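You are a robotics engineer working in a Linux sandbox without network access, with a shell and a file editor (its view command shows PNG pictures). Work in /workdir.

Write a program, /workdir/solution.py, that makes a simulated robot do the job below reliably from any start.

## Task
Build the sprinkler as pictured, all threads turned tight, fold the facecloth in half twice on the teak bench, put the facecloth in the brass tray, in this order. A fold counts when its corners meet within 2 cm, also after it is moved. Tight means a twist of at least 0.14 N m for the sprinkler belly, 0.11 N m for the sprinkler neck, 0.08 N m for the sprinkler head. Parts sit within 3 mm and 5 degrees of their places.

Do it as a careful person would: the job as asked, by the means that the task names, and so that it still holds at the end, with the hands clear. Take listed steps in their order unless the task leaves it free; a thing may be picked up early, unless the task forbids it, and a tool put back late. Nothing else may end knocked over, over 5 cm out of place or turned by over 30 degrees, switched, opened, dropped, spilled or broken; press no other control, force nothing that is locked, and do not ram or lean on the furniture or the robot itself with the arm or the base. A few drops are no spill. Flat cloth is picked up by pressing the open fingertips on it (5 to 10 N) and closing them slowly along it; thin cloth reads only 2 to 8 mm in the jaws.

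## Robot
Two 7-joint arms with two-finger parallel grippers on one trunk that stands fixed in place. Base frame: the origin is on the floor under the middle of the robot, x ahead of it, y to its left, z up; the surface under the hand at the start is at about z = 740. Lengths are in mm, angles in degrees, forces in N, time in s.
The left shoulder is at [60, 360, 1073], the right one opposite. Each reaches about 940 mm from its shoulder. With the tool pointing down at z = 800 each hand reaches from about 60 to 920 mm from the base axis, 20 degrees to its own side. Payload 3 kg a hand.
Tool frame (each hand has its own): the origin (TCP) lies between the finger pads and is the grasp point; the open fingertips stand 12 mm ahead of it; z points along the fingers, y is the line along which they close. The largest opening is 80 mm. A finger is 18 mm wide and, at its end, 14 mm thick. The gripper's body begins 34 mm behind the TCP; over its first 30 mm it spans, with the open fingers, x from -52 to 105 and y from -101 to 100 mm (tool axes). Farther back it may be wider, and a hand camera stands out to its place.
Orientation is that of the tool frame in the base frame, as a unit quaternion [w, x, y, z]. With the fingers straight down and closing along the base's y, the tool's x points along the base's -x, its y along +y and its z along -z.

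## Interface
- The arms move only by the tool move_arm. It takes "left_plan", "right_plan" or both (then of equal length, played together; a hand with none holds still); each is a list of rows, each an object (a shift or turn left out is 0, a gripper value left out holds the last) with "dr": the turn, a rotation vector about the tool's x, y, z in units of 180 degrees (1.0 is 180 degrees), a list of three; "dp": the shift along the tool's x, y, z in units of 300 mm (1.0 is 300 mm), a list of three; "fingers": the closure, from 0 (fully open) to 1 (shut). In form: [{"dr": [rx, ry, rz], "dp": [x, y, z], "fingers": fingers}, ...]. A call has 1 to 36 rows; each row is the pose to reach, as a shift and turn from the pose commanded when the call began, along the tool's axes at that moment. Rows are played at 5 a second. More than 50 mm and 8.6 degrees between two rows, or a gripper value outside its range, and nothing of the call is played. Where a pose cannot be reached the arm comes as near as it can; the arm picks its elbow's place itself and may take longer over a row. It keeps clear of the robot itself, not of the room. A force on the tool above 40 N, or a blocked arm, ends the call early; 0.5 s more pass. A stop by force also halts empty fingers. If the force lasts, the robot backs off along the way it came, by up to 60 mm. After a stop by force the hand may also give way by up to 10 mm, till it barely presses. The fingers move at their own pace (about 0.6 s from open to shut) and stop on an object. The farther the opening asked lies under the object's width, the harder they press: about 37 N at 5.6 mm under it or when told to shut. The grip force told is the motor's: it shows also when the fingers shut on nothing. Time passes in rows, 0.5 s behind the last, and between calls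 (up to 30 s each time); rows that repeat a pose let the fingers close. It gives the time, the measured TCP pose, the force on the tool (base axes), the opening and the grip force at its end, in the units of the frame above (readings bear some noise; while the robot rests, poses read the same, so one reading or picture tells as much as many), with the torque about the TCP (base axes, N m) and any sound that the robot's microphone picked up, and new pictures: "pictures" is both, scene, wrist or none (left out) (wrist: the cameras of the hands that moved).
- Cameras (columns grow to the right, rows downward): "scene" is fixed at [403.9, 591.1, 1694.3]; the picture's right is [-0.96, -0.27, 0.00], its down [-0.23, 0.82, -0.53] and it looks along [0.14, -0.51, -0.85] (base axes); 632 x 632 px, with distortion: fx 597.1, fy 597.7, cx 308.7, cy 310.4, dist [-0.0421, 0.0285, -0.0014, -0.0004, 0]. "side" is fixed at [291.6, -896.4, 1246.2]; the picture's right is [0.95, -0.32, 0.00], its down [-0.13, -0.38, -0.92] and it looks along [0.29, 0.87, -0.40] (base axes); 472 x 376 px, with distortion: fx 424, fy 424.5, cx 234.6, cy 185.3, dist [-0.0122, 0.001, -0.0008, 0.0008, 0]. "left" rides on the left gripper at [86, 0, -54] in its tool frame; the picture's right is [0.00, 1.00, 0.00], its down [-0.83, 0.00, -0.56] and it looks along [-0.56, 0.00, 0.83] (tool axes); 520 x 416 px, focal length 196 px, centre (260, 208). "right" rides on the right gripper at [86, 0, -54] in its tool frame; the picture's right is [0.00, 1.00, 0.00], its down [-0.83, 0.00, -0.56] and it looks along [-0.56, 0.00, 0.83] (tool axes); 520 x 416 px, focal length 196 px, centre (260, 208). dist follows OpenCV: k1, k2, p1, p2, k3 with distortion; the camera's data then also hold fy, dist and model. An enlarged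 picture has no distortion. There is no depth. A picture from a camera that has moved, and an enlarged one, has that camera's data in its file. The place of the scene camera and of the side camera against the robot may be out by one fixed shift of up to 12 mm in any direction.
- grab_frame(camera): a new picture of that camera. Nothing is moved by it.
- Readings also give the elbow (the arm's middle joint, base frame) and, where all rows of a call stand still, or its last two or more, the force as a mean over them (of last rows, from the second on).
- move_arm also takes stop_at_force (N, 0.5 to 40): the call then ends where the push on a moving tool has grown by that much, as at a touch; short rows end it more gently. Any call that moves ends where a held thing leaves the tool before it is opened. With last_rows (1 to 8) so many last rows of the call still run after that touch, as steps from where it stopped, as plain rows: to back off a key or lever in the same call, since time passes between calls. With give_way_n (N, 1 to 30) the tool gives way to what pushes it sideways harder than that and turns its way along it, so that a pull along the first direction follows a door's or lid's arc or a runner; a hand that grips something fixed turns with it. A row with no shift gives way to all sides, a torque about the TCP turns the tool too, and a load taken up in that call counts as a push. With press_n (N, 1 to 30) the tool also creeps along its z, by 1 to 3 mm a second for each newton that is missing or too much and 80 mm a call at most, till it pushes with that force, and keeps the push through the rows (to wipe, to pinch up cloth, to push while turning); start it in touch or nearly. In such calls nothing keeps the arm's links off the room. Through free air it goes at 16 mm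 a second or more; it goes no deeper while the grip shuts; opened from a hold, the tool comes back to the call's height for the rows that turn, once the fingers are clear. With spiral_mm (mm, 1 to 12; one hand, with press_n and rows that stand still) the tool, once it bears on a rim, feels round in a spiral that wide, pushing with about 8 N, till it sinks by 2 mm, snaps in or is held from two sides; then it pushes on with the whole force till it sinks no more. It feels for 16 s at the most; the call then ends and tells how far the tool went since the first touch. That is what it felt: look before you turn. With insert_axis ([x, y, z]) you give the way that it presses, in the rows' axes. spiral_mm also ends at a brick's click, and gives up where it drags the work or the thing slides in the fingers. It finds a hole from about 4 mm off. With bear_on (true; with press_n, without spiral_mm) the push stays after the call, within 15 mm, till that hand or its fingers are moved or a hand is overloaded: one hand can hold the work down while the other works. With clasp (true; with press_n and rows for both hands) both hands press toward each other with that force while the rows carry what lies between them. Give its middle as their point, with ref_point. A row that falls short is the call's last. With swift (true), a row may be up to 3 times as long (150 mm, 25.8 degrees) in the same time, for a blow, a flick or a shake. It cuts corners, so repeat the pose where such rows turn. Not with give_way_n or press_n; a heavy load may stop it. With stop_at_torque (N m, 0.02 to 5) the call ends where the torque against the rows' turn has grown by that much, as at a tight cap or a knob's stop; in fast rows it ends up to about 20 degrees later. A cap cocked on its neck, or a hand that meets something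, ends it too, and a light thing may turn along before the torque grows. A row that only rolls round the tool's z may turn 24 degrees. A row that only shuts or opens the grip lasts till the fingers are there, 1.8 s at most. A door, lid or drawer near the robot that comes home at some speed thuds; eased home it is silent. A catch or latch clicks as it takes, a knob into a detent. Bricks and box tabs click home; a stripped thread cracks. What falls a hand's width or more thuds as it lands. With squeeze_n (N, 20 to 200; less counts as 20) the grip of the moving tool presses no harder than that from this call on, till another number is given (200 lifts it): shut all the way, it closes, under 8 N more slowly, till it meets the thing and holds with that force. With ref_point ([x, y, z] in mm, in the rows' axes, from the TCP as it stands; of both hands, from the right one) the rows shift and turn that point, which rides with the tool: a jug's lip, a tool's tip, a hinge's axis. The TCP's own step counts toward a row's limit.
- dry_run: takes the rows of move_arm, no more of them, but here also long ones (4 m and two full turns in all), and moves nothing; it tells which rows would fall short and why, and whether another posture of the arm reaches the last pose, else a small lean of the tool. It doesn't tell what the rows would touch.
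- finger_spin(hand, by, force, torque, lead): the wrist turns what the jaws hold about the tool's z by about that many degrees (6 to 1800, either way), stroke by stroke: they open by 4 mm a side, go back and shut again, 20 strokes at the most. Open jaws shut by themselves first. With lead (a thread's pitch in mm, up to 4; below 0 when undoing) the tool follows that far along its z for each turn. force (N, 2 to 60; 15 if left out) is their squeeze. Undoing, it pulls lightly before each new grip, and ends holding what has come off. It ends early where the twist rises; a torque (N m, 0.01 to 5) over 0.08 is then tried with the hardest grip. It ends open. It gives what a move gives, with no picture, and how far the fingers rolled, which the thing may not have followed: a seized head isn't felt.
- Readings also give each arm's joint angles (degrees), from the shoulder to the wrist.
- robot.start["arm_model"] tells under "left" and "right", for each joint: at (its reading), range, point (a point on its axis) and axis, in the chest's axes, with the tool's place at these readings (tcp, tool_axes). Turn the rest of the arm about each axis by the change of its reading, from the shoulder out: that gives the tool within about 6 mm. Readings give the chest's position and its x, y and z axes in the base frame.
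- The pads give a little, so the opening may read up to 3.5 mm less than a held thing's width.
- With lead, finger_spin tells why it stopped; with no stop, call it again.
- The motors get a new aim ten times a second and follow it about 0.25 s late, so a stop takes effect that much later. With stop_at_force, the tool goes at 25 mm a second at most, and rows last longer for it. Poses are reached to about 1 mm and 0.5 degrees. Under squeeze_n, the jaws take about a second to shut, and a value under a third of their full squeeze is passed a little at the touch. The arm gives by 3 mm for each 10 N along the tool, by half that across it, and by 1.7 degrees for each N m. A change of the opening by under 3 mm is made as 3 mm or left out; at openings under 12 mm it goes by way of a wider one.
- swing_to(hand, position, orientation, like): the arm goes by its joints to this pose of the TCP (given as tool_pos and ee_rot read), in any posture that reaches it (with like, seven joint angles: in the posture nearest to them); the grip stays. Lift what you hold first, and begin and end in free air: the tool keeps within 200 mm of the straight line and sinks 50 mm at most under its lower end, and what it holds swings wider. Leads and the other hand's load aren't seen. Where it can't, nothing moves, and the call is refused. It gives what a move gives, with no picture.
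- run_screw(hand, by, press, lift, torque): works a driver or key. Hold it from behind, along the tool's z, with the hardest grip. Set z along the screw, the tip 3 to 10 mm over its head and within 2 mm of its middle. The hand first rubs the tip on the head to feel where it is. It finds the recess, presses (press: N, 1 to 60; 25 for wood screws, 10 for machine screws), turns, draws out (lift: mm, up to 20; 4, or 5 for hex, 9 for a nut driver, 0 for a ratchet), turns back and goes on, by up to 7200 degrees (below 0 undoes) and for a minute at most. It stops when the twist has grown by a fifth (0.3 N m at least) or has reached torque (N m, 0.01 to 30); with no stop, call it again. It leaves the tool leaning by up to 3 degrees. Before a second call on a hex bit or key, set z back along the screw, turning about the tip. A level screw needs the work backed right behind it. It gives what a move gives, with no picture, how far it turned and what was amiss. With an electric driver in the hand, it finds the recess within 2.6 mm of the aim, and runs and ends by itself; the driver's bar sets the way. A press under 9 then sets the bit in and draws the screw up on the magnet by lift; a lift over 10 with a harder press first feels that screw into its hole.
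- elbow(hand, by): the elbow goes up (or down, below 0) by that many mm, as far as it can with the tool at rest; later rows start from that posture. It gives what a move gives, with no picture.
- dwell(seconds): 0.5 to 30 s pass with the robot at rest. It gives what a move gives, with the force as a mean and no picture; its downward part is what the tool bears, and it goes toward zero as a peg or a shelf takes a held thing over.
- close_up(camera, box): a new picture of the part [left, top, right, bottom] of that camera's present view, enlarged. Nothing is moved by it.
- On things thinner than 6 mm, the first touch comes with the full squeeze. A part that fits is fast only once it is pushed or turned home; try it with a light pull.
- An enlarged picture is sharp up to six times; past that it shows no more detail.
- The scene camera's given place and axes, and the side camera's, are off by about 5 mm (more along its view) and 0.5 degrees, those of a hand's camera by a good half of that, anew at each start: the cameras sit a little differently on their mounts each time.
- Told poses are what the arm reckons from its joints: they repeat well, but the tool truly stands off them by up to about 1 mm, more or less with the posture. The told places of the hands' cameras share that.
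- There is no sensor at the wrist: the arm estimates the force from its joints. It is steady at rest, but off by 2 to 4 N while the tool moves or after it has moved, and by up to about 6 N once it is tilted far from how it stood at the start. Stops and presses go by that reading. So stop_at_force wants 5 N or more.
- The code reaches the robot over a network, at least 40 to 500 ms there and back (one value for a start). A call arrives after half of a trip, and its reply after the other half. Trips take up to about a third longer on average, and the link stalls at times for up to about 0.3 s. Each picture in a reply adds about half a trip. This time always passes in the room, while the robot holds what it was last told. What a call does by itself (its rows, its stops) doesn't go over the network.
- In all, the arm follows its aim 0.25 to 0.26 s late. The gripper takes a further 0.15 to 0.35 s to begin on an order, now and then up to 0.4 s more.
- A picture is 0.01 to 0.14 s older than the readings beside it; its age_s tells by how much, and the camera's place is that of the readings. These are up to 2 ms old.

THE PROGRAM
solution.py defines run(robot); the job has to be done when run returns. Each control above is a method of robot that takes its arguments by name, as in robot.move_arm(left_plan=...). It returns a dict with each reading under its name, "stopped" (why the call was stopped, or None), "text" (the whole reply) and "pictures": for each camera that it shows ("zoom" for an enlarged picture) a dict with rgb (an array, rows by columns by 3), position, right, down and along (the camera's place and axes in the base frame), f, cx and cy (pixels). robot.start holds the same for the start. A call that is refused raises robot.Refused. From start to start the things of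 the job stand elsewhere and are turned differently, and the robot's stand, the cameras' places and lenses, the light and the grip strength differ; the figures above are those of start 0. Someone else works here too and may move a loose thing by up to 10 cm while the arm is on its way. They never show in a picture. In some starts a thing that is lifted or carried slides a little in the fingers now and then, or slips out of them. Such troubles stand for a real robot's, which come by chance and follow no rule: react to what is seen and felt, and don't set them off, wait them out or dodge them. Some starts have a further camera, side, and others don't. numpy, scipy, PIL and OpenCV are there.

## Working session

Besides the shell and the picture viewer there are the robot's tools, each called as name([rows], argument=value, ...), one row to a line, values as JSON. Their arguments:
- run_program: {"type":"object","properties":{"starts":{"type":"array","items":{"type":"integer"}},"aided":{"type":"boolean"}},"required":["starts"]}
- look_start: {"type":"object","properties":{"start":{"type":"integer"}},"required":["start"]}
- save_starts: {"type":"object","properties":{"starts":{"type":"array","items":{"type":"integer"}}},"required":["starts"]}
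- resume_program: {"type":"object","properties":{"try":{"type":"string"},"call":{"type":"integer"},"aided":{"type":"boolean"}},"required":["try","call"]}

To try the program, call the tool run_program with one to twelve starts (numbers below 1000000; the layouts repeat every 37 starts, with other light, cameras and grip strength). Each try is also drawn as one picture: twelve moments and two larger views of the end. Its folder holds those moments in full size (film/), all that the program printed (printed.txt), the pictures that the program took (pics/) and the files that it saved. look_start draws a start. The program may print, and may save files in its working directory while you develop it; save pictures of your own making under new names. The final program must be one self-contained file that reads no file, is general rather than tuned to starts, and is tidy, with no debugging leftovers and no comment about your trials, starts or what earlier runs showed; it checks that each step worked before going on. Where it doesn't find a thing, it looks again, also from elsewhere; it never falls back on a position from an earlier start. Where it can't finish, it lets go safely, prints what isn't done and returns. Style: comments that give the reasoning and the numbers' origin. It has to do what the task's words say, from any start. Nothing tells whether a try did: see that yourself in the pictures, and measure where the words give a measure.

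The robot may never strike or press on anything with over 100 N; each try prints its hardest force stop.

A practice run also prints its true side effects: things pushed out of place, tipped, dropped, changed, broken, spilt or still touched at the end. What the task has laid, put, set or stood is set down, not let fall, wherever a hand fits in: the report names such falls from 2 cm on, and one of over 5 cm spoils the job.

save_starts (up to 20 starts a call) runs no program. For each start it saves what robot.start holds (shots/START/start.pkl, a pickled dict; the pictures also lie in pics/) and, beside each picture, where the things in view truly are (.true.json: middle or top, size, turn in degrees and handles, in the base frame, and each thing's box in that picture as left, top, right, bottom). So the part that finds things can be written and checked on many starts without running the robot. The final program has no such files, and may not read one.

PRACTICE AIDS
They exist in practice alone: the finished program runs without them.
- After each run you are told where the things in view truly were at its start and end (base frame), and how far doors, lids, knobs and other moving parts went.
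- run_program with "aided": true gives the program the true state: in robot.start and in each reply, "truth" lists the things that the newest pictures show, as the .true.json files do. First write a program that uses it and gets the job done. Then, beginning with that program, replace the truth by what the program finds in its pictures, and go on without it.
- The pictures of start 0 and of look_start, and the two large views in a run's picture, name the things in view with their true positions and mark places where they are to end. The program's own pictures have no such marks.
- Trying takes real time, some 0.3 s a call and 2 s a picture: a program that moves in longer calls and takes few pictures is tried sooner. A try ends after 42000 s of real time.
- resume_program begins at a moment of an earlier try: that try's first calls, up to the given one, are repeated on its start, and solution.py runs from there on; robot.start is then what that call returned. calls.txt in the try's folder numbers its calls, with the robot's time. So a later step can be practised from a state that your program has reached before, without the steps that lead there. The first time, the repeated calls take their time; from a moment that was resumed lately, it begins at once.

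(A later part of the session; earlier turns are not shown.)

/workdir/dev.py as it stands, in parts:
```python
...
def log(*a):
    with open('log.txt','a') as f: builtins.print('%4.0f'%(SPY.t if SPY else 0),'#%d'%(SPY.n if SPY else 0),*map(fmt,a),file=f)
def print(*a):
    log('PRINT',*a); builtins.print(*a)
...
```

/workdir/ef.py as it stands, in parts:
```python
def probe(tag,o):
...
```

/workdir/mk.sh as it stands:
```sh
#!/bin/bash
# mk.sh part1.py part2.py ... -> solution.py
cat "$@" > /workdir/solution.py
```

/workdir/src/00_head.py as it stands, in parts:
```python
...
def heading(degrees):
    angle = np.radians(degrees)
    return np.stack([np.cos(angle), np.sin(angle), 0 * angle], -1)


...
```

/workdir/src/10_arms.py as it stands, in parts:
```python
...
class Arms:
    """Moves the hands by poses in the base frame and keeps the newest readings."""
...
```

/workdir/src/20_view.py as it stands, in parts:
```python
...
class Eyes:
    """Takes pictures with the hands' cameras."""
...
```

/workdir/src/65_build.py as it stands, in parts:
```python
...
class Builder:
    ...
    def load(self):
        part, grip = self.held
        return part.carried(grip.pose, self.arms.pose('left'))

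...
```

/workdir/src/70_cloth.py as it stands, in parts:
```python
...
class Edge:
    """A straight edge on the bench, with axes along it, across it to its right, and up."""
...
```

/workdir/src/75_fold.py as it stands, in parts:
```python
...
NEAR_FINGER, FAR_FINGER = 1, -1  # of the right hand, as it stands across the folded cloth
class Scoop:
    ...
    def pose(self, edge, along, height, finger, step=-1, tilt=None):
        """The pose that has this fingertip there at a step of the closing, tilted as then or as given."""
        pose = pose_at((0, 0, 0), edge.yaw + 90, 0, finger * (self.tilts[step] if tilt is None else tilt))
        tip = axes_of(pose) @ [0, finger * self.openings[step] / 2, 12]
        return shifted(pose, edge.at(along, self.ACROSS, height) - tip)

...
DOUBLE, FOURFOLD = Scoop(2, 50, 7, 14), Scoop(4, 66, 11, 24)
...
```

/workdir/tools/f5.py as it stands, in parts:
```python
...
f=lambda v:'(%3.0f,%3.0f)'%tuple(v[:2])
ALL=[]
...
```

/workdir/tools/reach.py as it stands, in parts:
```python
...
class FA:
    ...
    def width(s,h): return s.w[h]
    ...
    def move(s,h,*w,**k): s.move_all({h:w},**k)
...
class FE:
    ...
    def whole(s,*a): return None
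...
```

```bash
cd /workdir && cat tools/f5.py; python3 tools/f5.py 051 | cut -c1-230
```

```text
# f5.py RUN...: per cycle, layers relative to the bottom one after fold 1, fold 2 and the carry
import sys,glob,re,numpy as np
from scipy.spatial.distance import pdist
def arr(s): return np.array([float(x) if x not in('-','') else 0 for x in re.sub(r'[\[\]]','',s).split(' ')])
f=lambda v:'(%3.0f,%3.0f)'%tuple(v[:2])
ALL=[]
for run in sys.argv[1:]:
  for d in sorted(glob.glob(f'/workdir/runs/{run}_start*')):
    order=None; cur=None
    for l in open(d+'/log.txt'):
        m=re.match(r'\s*(\d+) #(\d+)\s+(.*)',l)
        if not m: continue
        n,t=m[2],m[3]
        if t.startswith('T tail'):
            C=arr(re.search(r'\[\[.*\]\]',t)[0]).reshape(4,3); low=np.argsort(C[:,2])[:2]; a,b=low[np.argsort(C[low,0])]; order=[a,a^1,b^1,b]; cur=dict(tag=f'{d.split("start")[1]}#{n}',g='A' if a in(0,3) else 'B',P=[],w=[],O=[],end='')
        elif t.startswith('piece') and cur: cur['O'].append(arr(re.search(r'\[\[.*?\]\]',t)[0]).reshape(4,2))
        elif t.startswith('pinched right') and ' q6 ' in t and cur: cur['w'].append(t.split()[t.split().index('w')+1])
        elif t.startswith('T piece') and cur:
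            if not cur['P']: ALL.append(cur)
            cur['P'].append(arr(re.search(r'\[\[.*\]\]',t)[0]).reshape(4,3)[order])
        elif cur and t.startswith(('DONE','PRINT')): cur['end']=t.replace('PRINT Facecloth: ','')[:18]; cur=None
if __name__=='__main__':
  for c in sorted(ALL,key=lambda c:c['g']):
    P=c['P']; s=f"{c['g']} {c['tag']:7s} {f(P[0][1]-P[0][0])}{f(P[0][2]-P[0][3])}"
    for k in (2,3):
        if len(P)>k or (k==2 and len(P)==2): Q=P[min(k,len(P)-1)]; s+=' |'+''.join(f(q-Q[0]) for q in Q[1:])+' %2.0f'%pdist(Q[:,:2]).max()
    print(s,*c['w'],c['end'])
A 1#88    ( -5, -4)(-13,-11) |( -5, -6)(-11,-10)(  0, -2) 15 |( -8, -1)( -6, -4)(  9,  3) 17 7.7 13.3 DONE
A 1#282   (  0, -1)(-10,  0) |( -1, -2)( -8, -1)(  6,  1) 14 |( -2,  5)(  0,  6)( 10,  5) 12 9.8 12.9 DONE
A 1#511   ( -5, -4)(-15,-17) |( -6, -5)( -8,-11)(  3, -1) 15 |(-12,  0)( -6, -4)(  7,  4) 19 8.4 12.9 DONE
A 13#309  ( -6, -4)(-17,-10) |( -6, -5)( -9,-24)(  1, -9) 26 |( -9,  0)( -3,-16)( 10, -7) 20 7.7 12.9 DONE
A 13#483  ( -4, -4)(-17,-15) |( -7, -5)( -8,-15)(  0, -2) 17 8.8 10.5 the scoop missed a
A 13#655  ( -4, -5)(-18,-10) |( -6, -5)(  0,-27)(  1, -9) 27 |(-11,  1)(  1,-17)(  6, -5) 22 7.7 12.9 DONE
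A 14#554  ( -3, -2)(-17,-18) |( -4, -3)(-10,-13)( -3,  1) 16 8.5 10 the scoop missed a
A 15#85   ( -4,  2)(-10, -5) |( -5, -3)(-15, -1)(  0,  1) 15 |( -5,  6)( -4,  4)( 17,  1) 23 9 16.8 DONE
A 16#409  ( -2, -6)( -9,  3) |( -3, -7)(-11,  0)(  1, -4) 13 |( -1, -3)( -2,  5)( 15,  0) 18 8.6 13.6 DONE
A 21#507  ( -3, -5)(-14,-13) |( -4, -8)(-15,-12)( -4, -4) 19 |( -3, -2)( -6, -7)(  9,  0) 17 7.7 15.5 DONE
A 26#301  ( -3,  1)(-11, -2) |( -7, -2)( -5, -6)(  3, -3) 10 |(-10,  0)( -4, -2)(  4, -3) 14 8 14.5 DONE
A 32#86   ( -5, -1)(-15,-11) 7 the scoop missed a
A 32#274  ( -3,  3)(-10, -1) |( -5, -4)(-14,  4)(  0, -3) 16 7.6 10.8 the scoop missed a
A 32#537  ( -4, -7)(-21,-25) |( -6, -8)(  2,-26)(  2, -5) 26 |(-15,  4)( -3,-14)(  3,  0) 22 11.6 13 DONE
A 36#91   ( -5, 22)(-13, -5) |( -6,  4)( -9, -6)(  1, -2) 11 |(-10, 11)( -6, -1)( -1,  6) 15 7.9 13.5 DONE
A 36#346  ( -1, -2)(-10, -7) |( -3, -2)(-10, -4)(  2,  4) 14 |( -3, -1)( -6,  1)( 12, -1) 18 8.5 15.7 DONE
A 36#574  ( -4,  1)(-12, -3) |( -6, -1)(-10, -3)(  3,  1) 14 |( -9,  6)( -8,  4)(  7,  6) 16 8.3 14.9 DONE
A 7#91    ( -5,  2)(-12,-11) |( -5, -1)(-14, -3)( -1,  3) 14 |( -6,  5)( -6,  3)( 10,  9) 17 8.4 12.8 DONE
A 7#295   ( -1,  5)(-14,  1) |( -4,  2)( -9,  9)(  0, 10) 13 7.2 a part of it had t
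A 7#546   ( -6, 25)(-14, -4) |( -8,  6)( -8,  2)(  0,  2) 10 |(-10, 11)( -2,  5)(  4,  6) 15 8 12 DONE
A 8#86    ( -1,  5)( -9, -6) |( -4, -2)(-15, -1)(  0,  3) 16 8.4 9.6 the scoop missed a
A 8#256   ( -2, -5)(-10, -5) |( -3, -7)(-16, -3)( -3, -1) 16 7.4 10.5 the scoop missed a
B 13#111  (  2, -4)(-10, -1) |(  1, -5)(-12,  1)(  4,  1) 16 |(  5,  1)( -5,  8)( 12,  4) 17 8 14.3 DONE
B 14#103  (  1, -5)(-11, -3) |( -2, -5)( -9,  0)(  1,  3) 10 |( -2,  0)(  2,  5)( 15,  5) 18 8.5 12.9 DONE
B 14#392  (  0, -7)(-12, -4) |( -2, -7)(-18, -2)( -5,  4) 18 |(  2, -4)(-11,  3)(  8,  7) 19 8.9 13.3 DONE
B 15#583  ( -1, -5)( -9,  0) |( -1, -6)(-10,  1)(  5,  3) 15 |( -5,  1)( -5,  9)( 14,  8) 20 8.8 16.2 DONE
B 16#178  ( -4, -1)(-17, -2) |( -4, -1)( -4, -4)(  0, -1)  6 |(-11, 11)( -2,  3)(  0, 10) 16 8.1 14.3 DONE
B 26#101  ( -1, -6)(-11, -1) |( -2, -5)( -7, -3)(  3, -2) 10 |( -2,  3)(  3,  0)( 11,  4) 13 8 16.2 DONE
B 26#564  ( -2, -6)(-12,-11) |( -3, -6)( -8,-10)( -1, -2) 13 |( -8,  6)( -9,  2)(  4,  3) 13 8 18.3 DONE
B 33#106  ( -1, -7)(-11, -9) |( -2, -6)(-14,-11)( -3, -3) 18 |(-159, 24)(-166, 14)(-152, 20) 167 8 15.6 DONE
B 33#486  (  2, -2)(-12,  2) |(  0, -2)( -7, -3)(  1, -4)  8 |( -1,  2)(  0,  1)(  9, -1) 10 8.6 16.9 DONE
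B 33#661  (  2, -9)(-11, -4) |( -1, -9)(-11, -6)(  2, -4) 13 |( -2, -3)( -6, -2)(  7, -2) 13 8.9 14.2 DONE
B 8#442   ( -2, -2)(-13, -4) |( -4, -1)(-12,  1)(  0,  6) 13 7.1 9.3 the scoop missed a
```

```bash
cd /workdir && cat > tools/f6.py <<'E'
# f6.py RUN...: strip outline against the final offsets
import sys; exec(open('/workdir/tools/f5.py').read().split("if __name__")[0])
for c in sorted(ALL,key=lambda c:c['O'][0][1][1]):
    P=c['P']; O=c['O'][0]
    s=f"{c['g']} {c['tag']:7s} "+''.join(f(o) for o in O)+f" T{f(P[0][1]-P[0][0])}{f(P[0][2]-P[0][3])} base{f(P[0][0])}{f(P[0][3])}"
    if len(P)>1: Q=P[min(2,len(P)-1)]; s+=' mid'+f((Q[2]+Q[3]-Q[0]-Q[1])/2)
    if len(P)>3: Q=P[3]; s+=' fin'+f((Q[2]+Q[3]-Q[0]-Q[1])/2)
    print(s)
E
python3 tools/f6.py 051
```

```text
A 13#655  ( -8, -5)(399,-17)( -6,130)(405,122) T( -4, -5)(-18,-10) base(  1,  2)(398, -1) mid(  4,-16) fin(  9,-12)
A 32#537  ( -7, -2)(391,-17)( -5,131)(399,122) T( -4, -7)(-21,-25) base( -1,  4)(396,  2) mid(  5,-12) fin(  8, -9)
A 13#309  ( -9, -4)(397,-13)( -6,131)(406,122) T( -6, -4)(-17,-10) base(  3,  2)(398, -2) mid( -1,-14) fin(  8,-12)
A 14#554  (-10, -3)(395,-10)( -6,132)(405,126) T( -3, -2)(-17,-18) base(  1,  2)(399,  4) mid( -4, -4)
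A 21#507  ( -6, -3)(394, -9)( -6,130)(405,127) T( -3, -5)(-14,-13) base(  1,  3)(399,  2) mid( -8, -4) fin(  3, -2)
A 13#483  ( -7, -5)(396, -8)( -6,129)(406,125) T( -4, -4)(-17,-15) base(  2,  0)(399,  1) mid( -0, -6)
A 1#511   (-11, -3)(391, -8)( -6,131)(401,125) T( -5, -4)(-15,-17) base( -1,  2)(396,  3) mid(  0, -4) fin(  6,  0)
B 26#564  ( -6, -3)(396, -8)( -5,134)(406,130) T( -2, -6)(-12,-11) base( -1,  3)(397,  4) mid( -3, -3) fin(  2, -0)
A 32#86   ( -8,  1)(394, -8)( -3,133)(407,124) T( -5, -1)(-15,-11) base(  1,  3)(399,  1)
A 1#88    (-10,  0)(390, -6)(-10,131)(403,129) T( -5, -4)(-13,-11) base( -2,  3)(394,  3) mid( -3, -3) fin(  6,  0)
B 33#106  ( -4, -3)(395, -6)( -4,133)(406,131) T( -1, -7)(-11, -9) base(  0,  4)(397,  3) mid( -8, -4) fin(-80,  5)
B 14#392  ( -5, -7)(398, -4)( -6,130)(407,132) T(  0, -7)(-12, -4) base(  1,  1)(399,  3) mid(-10,  4) fin( -2,  7)
A 7#91    (-10, -2)(394, -4)( -8,129)(403,132) T( -5,  2)(-12,-11) base(  1, -1)(398,  5) mid( -5,  0) fin(  5,  4)
A 8#86    (-13,  6)(395, -3)( -8,135)(405,136) T( -1,  5)( -9, -6) base( -1,  3)(397,  8) mid( -6,  2)
B 33#661  ( -4, -3)(395, -2)( -7,132)(404,136) T(  2, -9)(-11, -4) base( -1,  4)(398,  4) mid( -4, -0) fin(  2, -0)
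A 15#85   (-15,  1)(392, -1)(-11,135)(399,139) T( -4,  2)(-10, -5) base( -2,  1)(393,  6) mid( -5,  2) fin(  9, -0)
B 16#178  (-15, -3)(390, -1)( -5,137)(401,132) T( -4, -1)(-17, -2) base( -3,  4)(395,  3) mid(  0, -2) fin(  4,  1)
A 16#409  ( -8, -2)(394, -0)( -7,131)(402,135) T( -2, -6)( -9,  3) base( -2,  5)(395,  2) mid( -4,  2) fin(  7,  4)
B 26#101  ( -5, -3)(394, -0)( -6,133)(400,138) T( -1, -6)(-11, -1) base( -1,  2)(397,  4) mid( -1,  0) fin(  8,  0)
A 26#301  (-12,  2)(393, -0)( -7,134)(401,134) T( -3,  1)(-11, -2) base( -2,  3)(396,  5) mid(  2, -4) fin(  5, -2)
A 36#91   (-17,  5)(392,  0)( -7,135)(401,135) T( -5, 22)(-13, -5) base( -1,  1)(397,  2) mid( -1, -6) fin(  2, -3)
A 36#346  (-12, -2)(389,  0)(-10,133)(397,135) T( -1, -2)(-10, -7) base( -4,  1)(394,  6) mid( -2,  1) fin(  4,  0)
A 36#574  (-12,  2)(390, -0)( -9,133)(398,136) T( -4,  1)(-12, -3) base( -1,  2)(394,  7) mid( -0, -0) fin(  4,  2)
A 8#256   (-10, -1)(394,  0)(-12,133)(401,137) T( -2, -5)(-10, -5) base( -1,  3)(396,  6) mid( -8,  2)
A 1#282   ( -8,  2)(391,  1)( -9,135)(400,138) T(  0, -1)(-10,  0) base( -2,  3)(395,  2) mid( -0,  1) fin(  6,  3)
B 15#583  ( -8, -5)(397,  1)( -9,132)(403,139) T( -1, -5)( -9,  0) base( -2,  0)(396,  6) mid( -2,  5) fin(  7,  8)
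B 33#486  ( -3,  0)(393,  1)( -8,137)(402,137) T(  2, -2)(-12,  2) base( -1,  5)(394,  2) mid( -3, -2) fin(  5, -1)
B 13#111  ( -3, -3)(395,  2)( -5,133)(401,138) T(  2, -4)(-10, -1) base( -0,  1)(399,  3) mid( -4,  4) fin(  1,  6)
B 14#103  ( -5, -4)(397,  2)( -7,134)(403,139) T(  1, -5)(-11, -3) base( -1,  2)(399,  7) mid( -3,  4) fin( 10,  5)
A 7#546   (-18,  2)(394,  2)(-10,134)(397,139) T( -6, 25)(-14, -4) base( -0, -2)(397,  5) mid(  0, -1) fin(  6,  0)
B 8#442   (-12, -2)(391,  3)( -7,137)(403,137) T( -2, -2)(-13, -4) base( -2,  2)(396,  8) mid( -4,  4)
A 32#274  (-11,  6)(389,  4)( -8,134)(396,139) T( -3,  3)(-10, -1) base( -2,  4)(394,  4) mid( -4,  2)
A 7#295   ( -9,  1)(394,  4)( -9,133)(397,140) T( -1,  5)(-14,  1) base( -1, -1)(398,  3) mid( -2,  8)
```

```bash
cd /workdir && python3 tools/f5.py 050 049 048| cut -c1-200; cat tools/sc.py; python3 tools/sc.py 051 | cut -c1-220 | head -70
```

```text
A 11#607  ( -2,-17)(-19,-24) its layers did not
A 11#755  ( -9,  9)(-26,-18) |(-12,  4)( -5, -5)( -1, 17) 22 |(-10,  9)( -7,  5)( -2, 17) 17 8.4 14.2 DONE
A 17#662  ( -8,  5)(-18,-12) |( -9,  1)( -7, -9)( -2,  1) 11 |(-18,  9)(-12, -3)( -7, 10) 20 9 16 DONE
A 19#536  ( -6, 14)(-10, 18) its layers did not
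A 19#819  ( -5,  2)(-23,-18) |( -7,  0)( -4,-14)( -4,  3) 17 |(-14,  6)( -7, -4)( -4,  7) 15 9.2 15.2 DONE
A 30#649  ( -6,  5)(-14, -5) |( -6,  0)(-10, 10)( 23,  1) 34 |(-23, 21)(-30, 34)( 26, 12) 60 6.6 12.3 DONE
A 35#694  ( -6,  9)(-14, -2) |( -6,  4)(-11,  3)( -4,  1) 11 |(-11, 10)( -9,  5)( -1,  5) 15 8.6 12.5 DONE
A 5#636   ( -8,  2)(-17,-14) |( -9,  0)( -8, -6)( -2,  5) 13 |(-12,  6)( -5, -2)(  1, 12) 15 8.4 13.4 DONE
A 0#84    ( -5, 12)(-17, -9) |(-15,  2)(-18, 12)(-18, 14) 23 |(-21, 11)(-35, 33)(-40, 39) 56 DONE
A 20#81   ( -6, 10)(-15, -6) |(-15, 16)(-12, 21)( -9, 26) 28 |( -7, 15)( -8, 19)( -3, 22) 22 DONE
A 22#135  ( -5,  7)(-15,-11) |( -9, 10)(  1, 11)(  5, 15) 16 |(-11, -3)( -8,  4)( -5,  9) 13 DONE
A 25#81   ( -4,  6)(-14, -7) |( -4,  5)( -6, 13)(  5, 14) 15 |(-13, 14)(-16, 22)(-13, 28) 31 DONE
A 31#89   ( -6, -2)(-16,-13) |( -5, -1)( -3,  3)(  8, 11) 18 |(-10,  2)( -3,  2)(  4,  7) 15 DONE
A 4#86    ( -6, 10)(-15,-12) |( -5, 12)(  1, 20)( 11, 26) 28 |(-12, 10)( -7, 21)(  3, 27) 27 DONE
A 6#82    ( -7,  8)(-16, -7) |( -7,  4)( -7, 10)( -2, 12) 12 |( -9,  6)( -6, 12)( -1, 16) 16 DONE
A 0#240   ( -2, -2)(-16,-15) its layers did not
A 22#84   ( -1,  9)(-11, -8) |( -2, -2)(-28,  8)(-12, 15) 29 its layers did not
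A 25#76   ( -5, -1)(-11, -8) |( -5, -4)(-26,  2)( -8,  6) 26 |( -6, -2)(-23,  1)( -5,  7) 23 DONE
A 31#368  (  0, -2)( -8, -4) |( -1, -4)(-24,  3)( -9,  5) 24 |( -7, -4)(-27,  0)(-16, -3) 27 the scoops missed 
A 4#81    ( -2,  7)(-12,  2) |( -4, -1)(-25, 13)(-13, 11) 28 |(-17,  7)(-27, 14)(-30, 12) 32 DONE
A 9#84    ( -3,  6)(-13, -8) its layers did not
B 2#622   ( -3, -4)(-12, -3) |( -3, -2)( -4, -9)(  6, -7) 10 |( -5,  1)( -6, -7)(  5,-15) 19 9.2 16 DONE
B 23#886  ( -2, -3)(-13, -2) |( -2, -4)( -4, -7)(  7, -8) 11 |(-106,-51)(-100,-58)(-101,-64) 120 8.4 13 its layers did not
B 23#1276 ( -4,  1)(-15, -5) |( -5,  2)( -1, -4)(  8, -3) 14 |(  3,  7)( 11, -4)( 16,  1) 16 12.8 16.5 DONE
B 6#654   ( -3, -3)(-14, -1) |( -4, -1)(  1, -7)( 10,-10) 17 |(-10,  6)( -1, -3)(  4, -8) 20 10.7 13.3 DONE
B 11#106  ( -4, -2)(-15, -2) |(  0, -2)( 11,  3)( 16,  7) 18 |( 13,-24)( 24,-15)( 27,-11) 29 DONE
B 3#133   ( -3, -3)(-15, -7) |( -6, -6)( -5, -4)( -9,  6) 12 |(-11,  6)( -6,  2)( -4,  6) 13 DONE
B 5#174   ( -5,  0)(-15, -1) |( -3,  6)(  1,  7)( 10, -2) 15 |(-16,  8)(-13, 11)( -8,  9) 18 DONE
B 0#109   ( -1, -6)(-10,  0) its layers did not
B 11#106  (  0, -3)(-10, -1) |(  0, -2)(-16,  6)( -2,  7) 18 |(-22, -8)(-33, -1)(-25,  1) 33 DONE
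B 12#115  (  0, 12)(-11, -1) |( -2,  5)(-21, 10)(-11,  9) 23 |(-163, 10)(-178, 13)(-173, 13) 178 its layers did not
B 12#241  (  0,  2)(-13,  0) |(  1,  2)( -8, 16)( 24, -3) 37 |( -2,  2)(-14, 15)( 13, -3) 32 DONE
B 20#111  ( -3, -6)(-11, -1) |( -4, -5)(-19,  2)( -8,  3) 19 |(-21, -5)(-36,  2)(-26,  4) 36 DONE
B 28#251  ( -2, -2)(-12, -2) |( -3,  0)(-24,  7)(-12,  3) 25 its layers did not
B 31#103  ( -2, -4)(-11,  0) |( -2, -3)(-12,  1)(  0,  1) 12 |(-21, -6)(-30, -5)(-21, -4) 30 the scoops missed 
B 31#257  ( -1, -1)(-14,  1) |( -4,  1)(-13, -1)( -3,  1) 13 its layers did not
B 6#106   ( -1, -6)(-11, -2) |( -4, -7)(-19, -3)( -4, -2) 19 |( -8, -7)(-20, -5)( -6, -5) 21 DONE
B 9#225   ( -1,  5)(-25, -5) |( -6,  3)(-16,  2)(-16,  7) 17 its layers did not
import pickle,glob,sys,numpy as np
np.set_printoptions(formatter={'float':lambda x:'%4.0f'%x},linewidth=200)
for run in sys.argv[1:]:
  for d in sorted(glob.glob(f'/workdir/runs/{run}_start*')):
    st,mv=pickle.load(open(d+'/moves.pkl','rb'))
    for (a,b) in zip(mv,mv[1:]):
        n,name,kw,r=b
        if name=='move_arm' and kw.get('press_n')==10 and len(kw.get('right_plan',[]))>=17 and 'dp' in kw['right_plan'][0] and r['right_tool_pos'][0]<620:
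            q0,q1=np.array(a[3]['right_joint angles']),np.array(r['right_joint angles'])
            print('%7s'%(d.split('start')[1]+'#%d'%n),'STOP' if r['stopped'] else '    ',np.array(a[3]['right_tool_pos']),q0,q1-q0,np.array(a[3]['right_contact_force']),np.array(r['right_contact_force']),'%.1f'%(r['time_s']-a[3]['time_s']),r['right_grip_width'])
  1#121      [ 407 -137  761] [ -40   48   61  145  -97   46   30] [   2   -2   -1   -1   -5    1    5] [  -1   -2    9] [  -3    0   11] 5.3 13.3
  1#314      [ 406 -139  761] [ -40   47   61  146  -98   45   29] [   2   -2   -1   -1   -5    1    4] [   2   -0    9] [  -2    1   10] 4.7 12.9
  1#543      [ 410 -136  761] [ -44   55   65  145 -101   53   30] [   2   -2   -2   -1   -5    1    4] [  -2   -1    8] [  -3    3    9] 4.7 12.9
 13#143      [ 396 -190  762] [ -51   47   63  151 -103   45   28] [   1   -2   -0   -1   -5    1    5] [   0   -4   11] [  -2    0   11] 5.3 14.3
 13#341      [ 397 -180  761] [ -49   48   63  150 -101   46   32] [   2   -2   -1   -1   -6    2    5] [  -0   -1   10] [  -4    0   10] 5.2 12.9
 13#515 STOP [ 396 -187  762] [ -50   46   62  151 -101   45   31] [   0   -0   -0    0   -0    0    0] [  -0   -0   11] [   1    2    4] 1.3 54.9
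 13#689      [ 398 -183  762] [ -49   47   63  150 -101   46   32] [   2   -2   -1   -1   -6    2    5] [   1   -3   11] [  -3   -0   10] 5.5 12.9
 14#135      [ 397 -218  762] [ -59   50   65  153 -106   48   25] [   1   -2    0   -1   -5    1    4] [  -1    0    8] [  -2    2   11] 5.0 12.9
 14#424      [ 390 -221  762] [ -60   50   65  154 -107   48   23] [   1   -1   -0   -1   -6    1    5] [  -3   -1    7] [  -3    1   10] 5.0 13.3
 14#586      [ 399 -207  761] [ -56   49   64  152 -104   47   27] [   1   -2   -0   -1   -6    1    5] [  -2   -1    8] [  -4   -0   10] 5.0 10.0
 15#117      [ 394 -182  761] [ -51   49   64  151 -103   47   26] [   2   -1   -1   -1   -8    1    6] [  -3   -3   10] [  -4    2    8] 5.2 16.8
 15#616      [ 394 -188  761] [ -53   49   64  152 -104   47   28] [   2   -2   -0   -1   -5    1    4] [  -1    1   11] [  -4    3   10] 4.8 16.2
 16#210      [ 399 -222  762] [ -60   50   64  153 -106   47   22] [   2   -1   -1   -1   -7    2    5] [  -2    2    8] [  -3    1    9] 5.7 14.3
 16#441      [ 391 -218  762] [ -59   50   65  154 -106   48   25] [   1   -2    0   -1   -6    1    4] [  -1    0   10] [  -2    2   11] 4.7 13.6
 21#539      [ 391 -128  762] [ -38   47   62  146  -98   46   34] [   2   -2   -1   -1   -6    1    4] [   0   -2   11] [  -3    2   10] 5.2 15.5
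 26#133      [ 398 -178  761] [ -50   50   64  150 -102   48   27] [   1   -2   -1   -1   -6    1    5] [  -1   -1   10] [  -5    1   11] 5.4 16.2
 26#333      [ 401 -171  761] [ -47   48   62  149 -101   46   30] [   2   -2   -1   -1   -5    2    4] [  -0    1   10] [  -4    2    8] 4.9 14.5
 26#596      [ 399 -179  762] [ -49   48   63  150 -101   46   29] [   1   -2   -1   -1   -7    1    5] [   0   -1    8] [  -5    2    8] 5.4 18.3
 32#306 STOP [ 399 -224  761] [ -60   49   64  153 -106   46   21] [   0   -0    0    0   -0    0    0] [  -0   -1   10] [   1    1    1] 1.1 59.7
 32#571      [ 402 -219  762] [ -57   48   64  152 -104   46   27] [   1   -2   -1   -1   -6    1    4] [  -1    0    9] [  -3    2   11] 5.1 13.0
 33#138      [ 410 -170  762] [ -46   47   62  148  -99   45   29] [   2   -2   -1   -1   -6    1    5] [  -1   -1    8] [  -3    3   10] 5.1 15.6
 33#518      [ 427 -148  761] [ -44   53   63  143  -97   50   29] [   2   -2   -1   -1   -5    1    4] [  -1   -1    9] [  -4    2   10] 5.1 16.9
 33#695 STOP [ 412 -171  761] [ -46   48   62  148 -100   46   29] [   2   -1   -1   -0   -5    1    5] [   1    1   10] [   3    0    1] 3.3 29.6
 36#124 STOP [ 407 -205  761] [ -55   48   63  151 -103   45   23] [   1   -0   -0   -0   -2    0    2] [  -0   -3   10] [   0    1    1] 2.0 44.5
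 36#378 STOP [ 407 -198  761] [ -52   48   63  150 -102   45   26] [   1   -1   -0   -0   -4    1    3] [  -1   -1   10] [  -1    2    2] 2.3 36.7
 36#606 STOP [ 406 -199  762] [ -54   48   63  151 -103   46   25] [   1   -1   -0   -0   -2    1    2] [  -1   -1    9] [   0    1    2] 2.5 37.4
  7#123      [ 402 -202  762] [ -54   48   63  151 -104   45   25] [   2   -2   -0   -1   -6    2    5] [  -2    2    7] [  -4    1   11] 5.2 12.8
  7#578      [ 416 -195  762] [ -52   49   63  149 -102   46   25] [   2   -1   -1   -1   -6    1    5] [  -0   -1    8] [  -5    2    9] 5.8 12.0
  8#118 STOP [ 389 -242  761] [ -65   50   65  156 -108   47   20] [  -0   -0    0    0   -0   -0    0] [  -1   -2   10] [   2   -1    2] 1.0 53.3
  8#288 STOP [ 399 -240  761] [ -64   50   64  154 -107   46   20] [   0   -0   -0    0   -1    0    1] [   0   -1    8] [   1    0    1] 2.1 48.4
  8#474 STOP [ 394 -241  761] [ -64   49   64  155 -107   46   20] [   0   -0    0    0   -0    0    0] [  -2   -0    9] [   1    1    1] 1.5 58.9
```

```bash
cd /workdir && cat e14.py | head -40; sed -n 130,152p runs/051_start33/calls.txt | cut -c1-150; cat tools/ed.py
```

```text
@guarded
def run(R):
    F,c=resumed(R); pad=Edge(c,c+198*heading(-20)); straighten(F.arms,F.room,'right',25); place=tray_place(F)
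    v=dict(across=24,swing=25,above=5,opening=66)
    F.carry2(pad,place,4,{**BASE,**v})
    F.carry2(place,place,4,{**BASE,**v,'from':4})
130 282.5 s grab_frame
131 285.3 s move_arm
132 286.1 s swing_to
133 287.0 s move_arm
134 287.1 s close_up
135 288.7 s move_arm
136 291.6 s move_arm
137 292.8 s move_arm
138 297.9 s move_arm
139 298.0 s grab_frame
140 302.8 s move_arm
141 302.8 s grab_frame
142 306.2 s move_arm
143 308.4 s move_arm
144 310.5 s move_arm
145 312.2 s move_arm
146 316.2 s move_arm
147 318.4 s move_arm
148 319.7 s move_arm
149 319.8 s close_up
150 321.6 s move_arm
151 321.6 s grab_frame
152 322.6 s move_arm
def edit(f,*pairs):
    s=open(f).read()
    for a,b in pairs:
        assert s.count(a)==1,(f,s.count(a),a); s=s.replace(a,b)
    open(f,'w').write(s)
def block(f,start,end,new):
    s=open(f).read(); i=s.index(start); j=s.index(end,i) if end else len(s); open(f,'w').write(s[:i]+new+s[j:])
```

```bash
cd /workdir && cat > e22.py <<'E'
@guarded
def run(R):
    A=Arms(R); E=Eyes(A); A.yaw_near['right']=70; p=A.pose('right'); inset=FOURFOLD.inset
    pad=Edge(np.zeros(3),heading(p[3]-90)); s=(p-FOURFOLD.pose(pad,inset,16.5,FAR_FINGER))[:3]; pad=Edge(s,s+198*heading(p[3]-90))
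    log('pad',pad.start,pad.yaw,A.width('right'))
    for st in ((inset+12,55),(100,97),(130,137),(163,182),(183,222)):
        A.move('right',FOURFOLD.pose(pad,*st,FAR_FINGER),stride=12)
        E.whole('right'); probe('lifted',pad)
E
./mk.sh src/*.py dev.py ef.py e22.py; grep -n "pinched right 66" runs/048_start12/log.txt | head
```

```text
47: 363 #145   pinched right 66 z 21.1 -1.5 w 14.1
88: 696 #272   pinched right 66 z 21.7 1.5 w 17.9
```

resume_program(try="051_start33", call=138, aided=true)

```text
start 33: the program ran to its end; ended at 307 s after 15 calls; force stops 0; side effects: face towel is still touched; picture: runs/052_start33/film.png
truly, at the start (base frame, mm): sprinkler foot middle [576.0, 265.0, 769.0], turned -83.0 degrees; sieve thimble middle [452.0, 320.0, 762.0], turned -57.0 degrees; petal collar middle [473.0, 401.0, 755.0], turned 18.0 degrees; sprinkler belly middle [642.0, 347.0, 776.0], turned -148.0 degrees; sprinkler neck middle [528.0, 336.0, 761.0], turned -158.0 degrees; sprinkler head middle [383.0, 328.0, 753.0], turned -9.0 degrees; facecloth middle [646.0, -309.0, 760.0], its own corners [[599.0, -214.0, 764.0], [684.0, -203.0, 743.0], [682.0, -251.0, 760.0], [540.0, -345.0, 750.0]], 28% lying open; teak bench top [733.0, 178.0, 740.0], turned -90.0 degrees; towel tray top [539.0, 34.0, 744.0], turned -87.0 degrees; sprinkler board middle [548.0, 324.0, 745.0], turned -83.0 degrees; brass tray middle [539.0, 34.0, 749.0], turned -87.0 degrees; sprinkler leaflet middle [894.0, 208.0, 873.0], turned -77.0 degrees
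truly, at the end (base frame, mm): sprinkler foot middle [576.0, 265.0, 769.0], turned -83.0 degrees; sieve thimble middle [452.0, 320.0, 762.0], turned -57.0 degrees; petal collar middle [473.0, 401.0, 755.0], turned 18.0 degrees; sprinkler belly middle [642.0, 347.0, 776.0], turned -148.0 degrees; sprinkler neck middle [528.0, 336.0, 761.0], turned -158.0 degrees; sprinkler head middle [383.0, 328.0, 753.0], turned -9.0 degrees; facecloth middle [540.0, -241.0, 877.0], its own corners [[552.0, -191.0, 966.0], [543.0, -199.0, 1001.0], [538.0, -160.0, 770.0], [554.0, -197.0, 962.0]], 12% lying open; teak bench top [733.0, 178.0, 740.0], turned -90.0 degrees; towel tray top [539.0, 34.0, 744.0], turned -87.0 degrees; brass tray middle [539.0, 34.0, 749.0], turned -87.0 degrees; sprinkler board middle [548.0, 324.0, 745.0], turned -83.0 degrees; sprinkler leaflet middle [894.0, 208.0, 873.0], turned -77.0 degrees
```

resume_program(try="051_start13", call=143, aided=true)

```text
start 13: the program ran to its end; ended at 394 s after 15 calls; force stops 0; side effects: face towel is still touched; picture: runs/053_start13/film.png
truly, at the start (base frame, mm): sprinkler foot middle [533.0, 267.0, 769.0], turned 115.0 degrees; sieve thimble middle [520.0, 433.0, 749.0], turned 151.0 degrees; petal collar middle [415.0, 264.0, 755.0], turned 97.0 degrees; sprinkler belly middle [582.0, 364.0, 786.0], turned -92.0 degrees; sprinkler neck middle [448.0, 344.0, 761.0], turned 107.0 degrees; sprinkler head middle [335.0, 294.0, 763.0], turned -123.0 degrees; facecloth middle [643.0, -323.0, 760.0], its own corners [[617.0, -225.0, 770.0], [701.0, -219.0, 743.0], [685.0, -282.0, 751.0], [527.0, -353.0, 748.0]], 29% lying open; teak bench top [683.0, 178.0, 740.0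], turned -90.0 degrees; towel tray top [504.0, -3.0, 744.0], turned -99.0 degrees; sprinkler leaflet middle [816.0, 163.0, 873.0], turned -94.0 degrees; brass tray middle [504.0, -3.0, 749.0], turned -99.0 degrees; sprinkler board middle [480.0, 312.0, 745.0], turned -92.0 degrees
truly, at the end (base frame, mm): sprinkler foot middle [533.0, 267.0, 769.0], turned 115.0 degrees; sieve thimble middle [520.0, 433.0, 749.0], turned 151.0 degrees; petal collar middle [415.0, 264.0, 755.0], turned 97.0 degrees; sprinkler belly middle [582.0, 364.0, 786.0], turned -92.0 degrees; sprinkler neck middle [448.0, 344.0, 761.0], turned 107.0 degrees; sprinkler head middle [335.0, 294.0, 763.0], turned -123.0 degrees; facecloth middle [530.0, -269.0, 900.0], its own corners [[533.0, -215.0, 968.0], [532.0, -216.0, 1003.0], [537.0, -217.0, 955.0], [536.0, -213.0, 964.0]], 10% lying open; teak bench top [683.0, 178.0, 740.0], turned -90.0 degrees; towel tray top [504.0, -3.0, 744.0], turned -99.0 degrees; brass tray middle [504.0, -3.0, 749.0], turned -99.0 degrees; sprinkler board middle [480.0, 312.0, 745.0], turned -92.0 degrees; sprinkler leaflet middle [816.0, 163.0, 873.0], turned -94.0 degrees
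```

```bash
cd /workdir; cat runs/052_start33/log.txt | cut -c1-150; cat runs/053_start13/log.txt | cut -c1-150; python3 tools/p.py 5 390 312 052_start33:2,5,8,11,14 053_start13:2,5,8,11,14
```

```text
 298 #0 pad [394.4 -136.8 740] -19.9 15.6
 299 #3    T lifted [[59 -0 55] [53 10 90] [21 5 12] [63 4 51]] max 42 open 0.24 top 95
 301 #6    T lifted [[84 -3 100] [78 8 136] [20 4 11] [87 1 97]] max 67 open 0.23 top 141
 303 #9    T lifted [[114 -2 142] [107 8 177] [18 4 3] [117 2 138]] max 99 open 0.19 top 181
 305 #12    T lifted [[148 -2 185] [142 8 221] [47 -19 11] [150 2 182]] max 105 open 0.14 top 223
 306 #15    T lifted [[167 -3 226] [161 8 261] [145 -28 30] [171 2 222]] max 40 open 0.12 top 263
 379 #0 pad [377.6 -156.9 740] -18.4 14.3
 381 #3    T lifted [[58 7 57] [57 8 92] [61 7 44] [59 4 53]] max 4 open 0.22 top 97
 384 #6    T lifted [[82 5 103] [81 6 138] [85 5 91] [83 2 99]] max 4 open 0.19 top 143
 387 #9    T lifted [[114 6 141] [112 7 176] [117 6 129] [115 3 138]] max 5 open 0.15 top 180
 390 #12    T lifted [[147 5 187] [145 6 222] [150 5 175] [147 2 183]] max 5 open 0.1 top 224
 392 #15    T lifted [[166 6 228] [165 7 263] [170 7 215] [168 3 224]] max 5 open 0.1 top 264
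```

View /workdir/v/a.png

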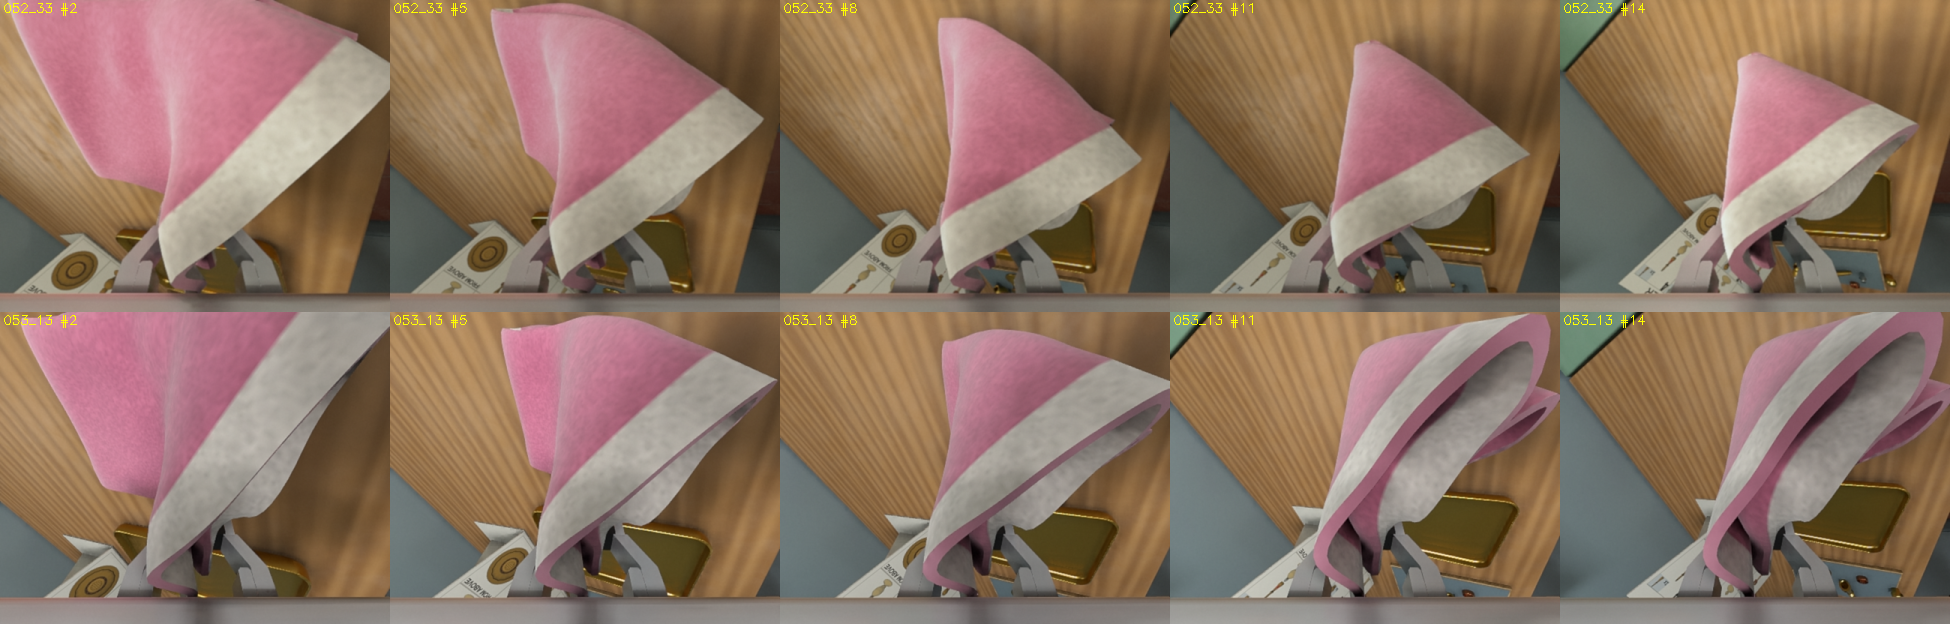

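```bash
cd /workdir && cat > tools/f7.py <<'E'
import sys; exec(open('/workdir/tools/f5.py').read().split("if __name__")[0])
D=[c for c in ALL if len(c['P'])>3 and pdist(c['P'][3][:,:2]).max()<60]
for dl,da,k,c0 in ((0,0,0,0),(-5,0,0,0),(-5,-1,0.7,-1),(-5,-3,0.7,-1),(-7,-3,0.7,-1),(-7,-4,0.7,0),(-7,-5,0.7,0)):
    out=[]
    for c in D:
        O=c['O'][0]; s=(O[1][1]+O[3][1]-135)/2; Q=c['P'][3][:,:2].copy()
        Q[2:]+=[dl,c0-k*s]; Q[1,0]+=da; Q[2,0]-=da
        out.append(pdist(Q).max())
    print(dl,da,k,c0,np.round(np.mean(out),1),np.sort(out).round().astype(int))
E
python3 tools/f7.py 051
```

```text
0 0 0 0 16.9 [10 12 13 13 13 14 15 15 16 16 17 17 17 17 18 18 18 19 19 20 20 22 22 23]
-5 0 0 0 15.6 [ 9  9 10 10 13 13 14 15 15 15 15 16 17 17 17 17 18 18 18 19 19 19 19 21]
-5 -1 0.7 -1 14.8 [ 8  9  9 11 12 13 13 14 14 15 16 16 16 16 16 16 16 16 17 17 18 18 18 20]
-5 -3 0.7 -1 15.1 [ 9 10 10 11 13 13 14 14 15 15 15 15 15 16 16 17 17 17 17 18 18 18 19 21]
-7 -3 0.7 -1 14.4 [ 8  8  9 10 13 13 13 14 14 14 14 15 15 15 15 15 16 16 17 17 18 18 18 19]
-7 -4 0.7 0 14.8 [ 8  9  9 10 13 14 14 14 14 14 14 14 15 15 16 16 16 17 18 18 19 19 19 20]
-7 -5 0.7 0 15.3 [ 8  9 10 11 13 13 13 14 14 15 15 15 15 15 17 17 17 18 19 19 19 20 20 21]
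```

```bash
cd /workdir && cat > tools/f8.py <<'E'
import sys; exec(open('/workdir/tools/f5.py').read().split("if __name__")[0])
for c in ALL:
    P=c['P']
    if len(P)>3: print(c['g'],c['tag'].ljust(7),'hem', P[0][:,2].astype(int),P[2][:,2].astype(int),P[3][:,2].astype(int))
E
python3 tools/f8.py 051; grep -h "T piece" runs/051_start1/log.txt | head -4 | cut -c1-200; python3 - <<'E'
import json,glob
d=json.load(open(glob.glob('/workdir/shots/0/pics/*scene.true.json')[0]))
for t in (d if isinstance(d,list) else d.get('truth',d)):
    if 'cloth' in str(t) or 'tray' in str(t): print(t)
E
```

```text
A 1#88    hem [3 7 7 3] [ 3  8 13 23] [ 7 11 18 29]
A 1#282   hem [ 3  9 16  3] [ 3  8 18 26] [ 7 12 21 32]
A 1#511   hem [3 7 3 3] [ 3  7 14 30] [ 7 11 17 29]
B 13#111  hem [3 8 9 3] [ 3  8 15 31] [ 7 13 18 33]
A 13#309  hem [ 3  9 11  4] [ 3  8 10 22] [ 7 11 15 28]
A 13#655  hem [ 3  7 20  5] [ 3  8  9 21] [ 7 11 15 24]
B 14#103  hem [ 3  7 12  8] [ 3  8 16 28] [ 7 13 21 31]
B 14#392  hem [ 3  6 12  6] [ 3  8 15 30] [ 7 12 17 31]
A 15#85   hem [3 8 9 3] [ 3  8 13 24] [ 7 11 20 27]
B 15#583  hem [ 3  7 10  3] [ 3  8 17 30] [ 7 12 20 34]
B 16#178  hem [ 3 18  9  4] [ 3  9 14 24] [ 7 10 19 30]
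A 16#409  hem [ 3  6 15  3] [ 3  7 17 29] [ 7 12 20 28]
A 21#507  hem [3 7 7 4] [ 3  8 11 22] [ 7 12 17 28]
B 26#101  hem [3 8 9 3] [ 3  9 16 30] [ 7 12 20 31]
A 26#301  hem [3 8 8 3] [ 3  8 18 36] [ 7 11 18 29]
B 26#564  hem [ 3  7 10  9] [ 3  8 13 27] [ 7  7 14 27]
A 32#537  hem [3 6 3 3] [ 3  6  7 25] [ 7  9 13 29]
B 33#106  hem [3 7 8 7] [ 3  8 11 29] [12  7  9 26]
B 33#486  hem [ 3 13 18  3] [ 3  9 13 30] [ 7 12 18 30]
B 33#661  hem [ 3  6 16  3] [ 3  8 15 32] [ 7 12 17 31]
A 36#91   hem [ 3 10  8  3] [ 3  5 17 26] [ 7 11 18 30]
A 36#346  hem [3 8 7 4] [ 3  8 18 23] [ 7 12 17 29]
A 36#574  hem [ 3  8 17  3] [ 3  8 14 30] [ 7  8 14 29]
A 7#91    hem [3 8 6 3] [ 3  8 16 27] [ 7 10 19 30]
A 7#546   hem [ 3 10  8  3] [ 3  5 19 29] [ 7 10 21 32]
 242 #97    T piece [[394 3 3] [381 -8 7] [-7 -1 7] [-2 3 3]] max 401 open 0.52 top 21
 273 #111    T piece [[1 4 23] [-10 -4 13] [-4 0 8] [1 6 3]] max 15 open 0.27 top 39
 281 #117    T piece [[8 7 23] [-3 -1 13] [3 3 8] [8 9 3]] max 15 open 0.27 top 39
 316 #132    T piece [[3 18 29] [-12 11 18] [-14 14 11] [-6 15 7]] max 17 open 0.27 top 40
```

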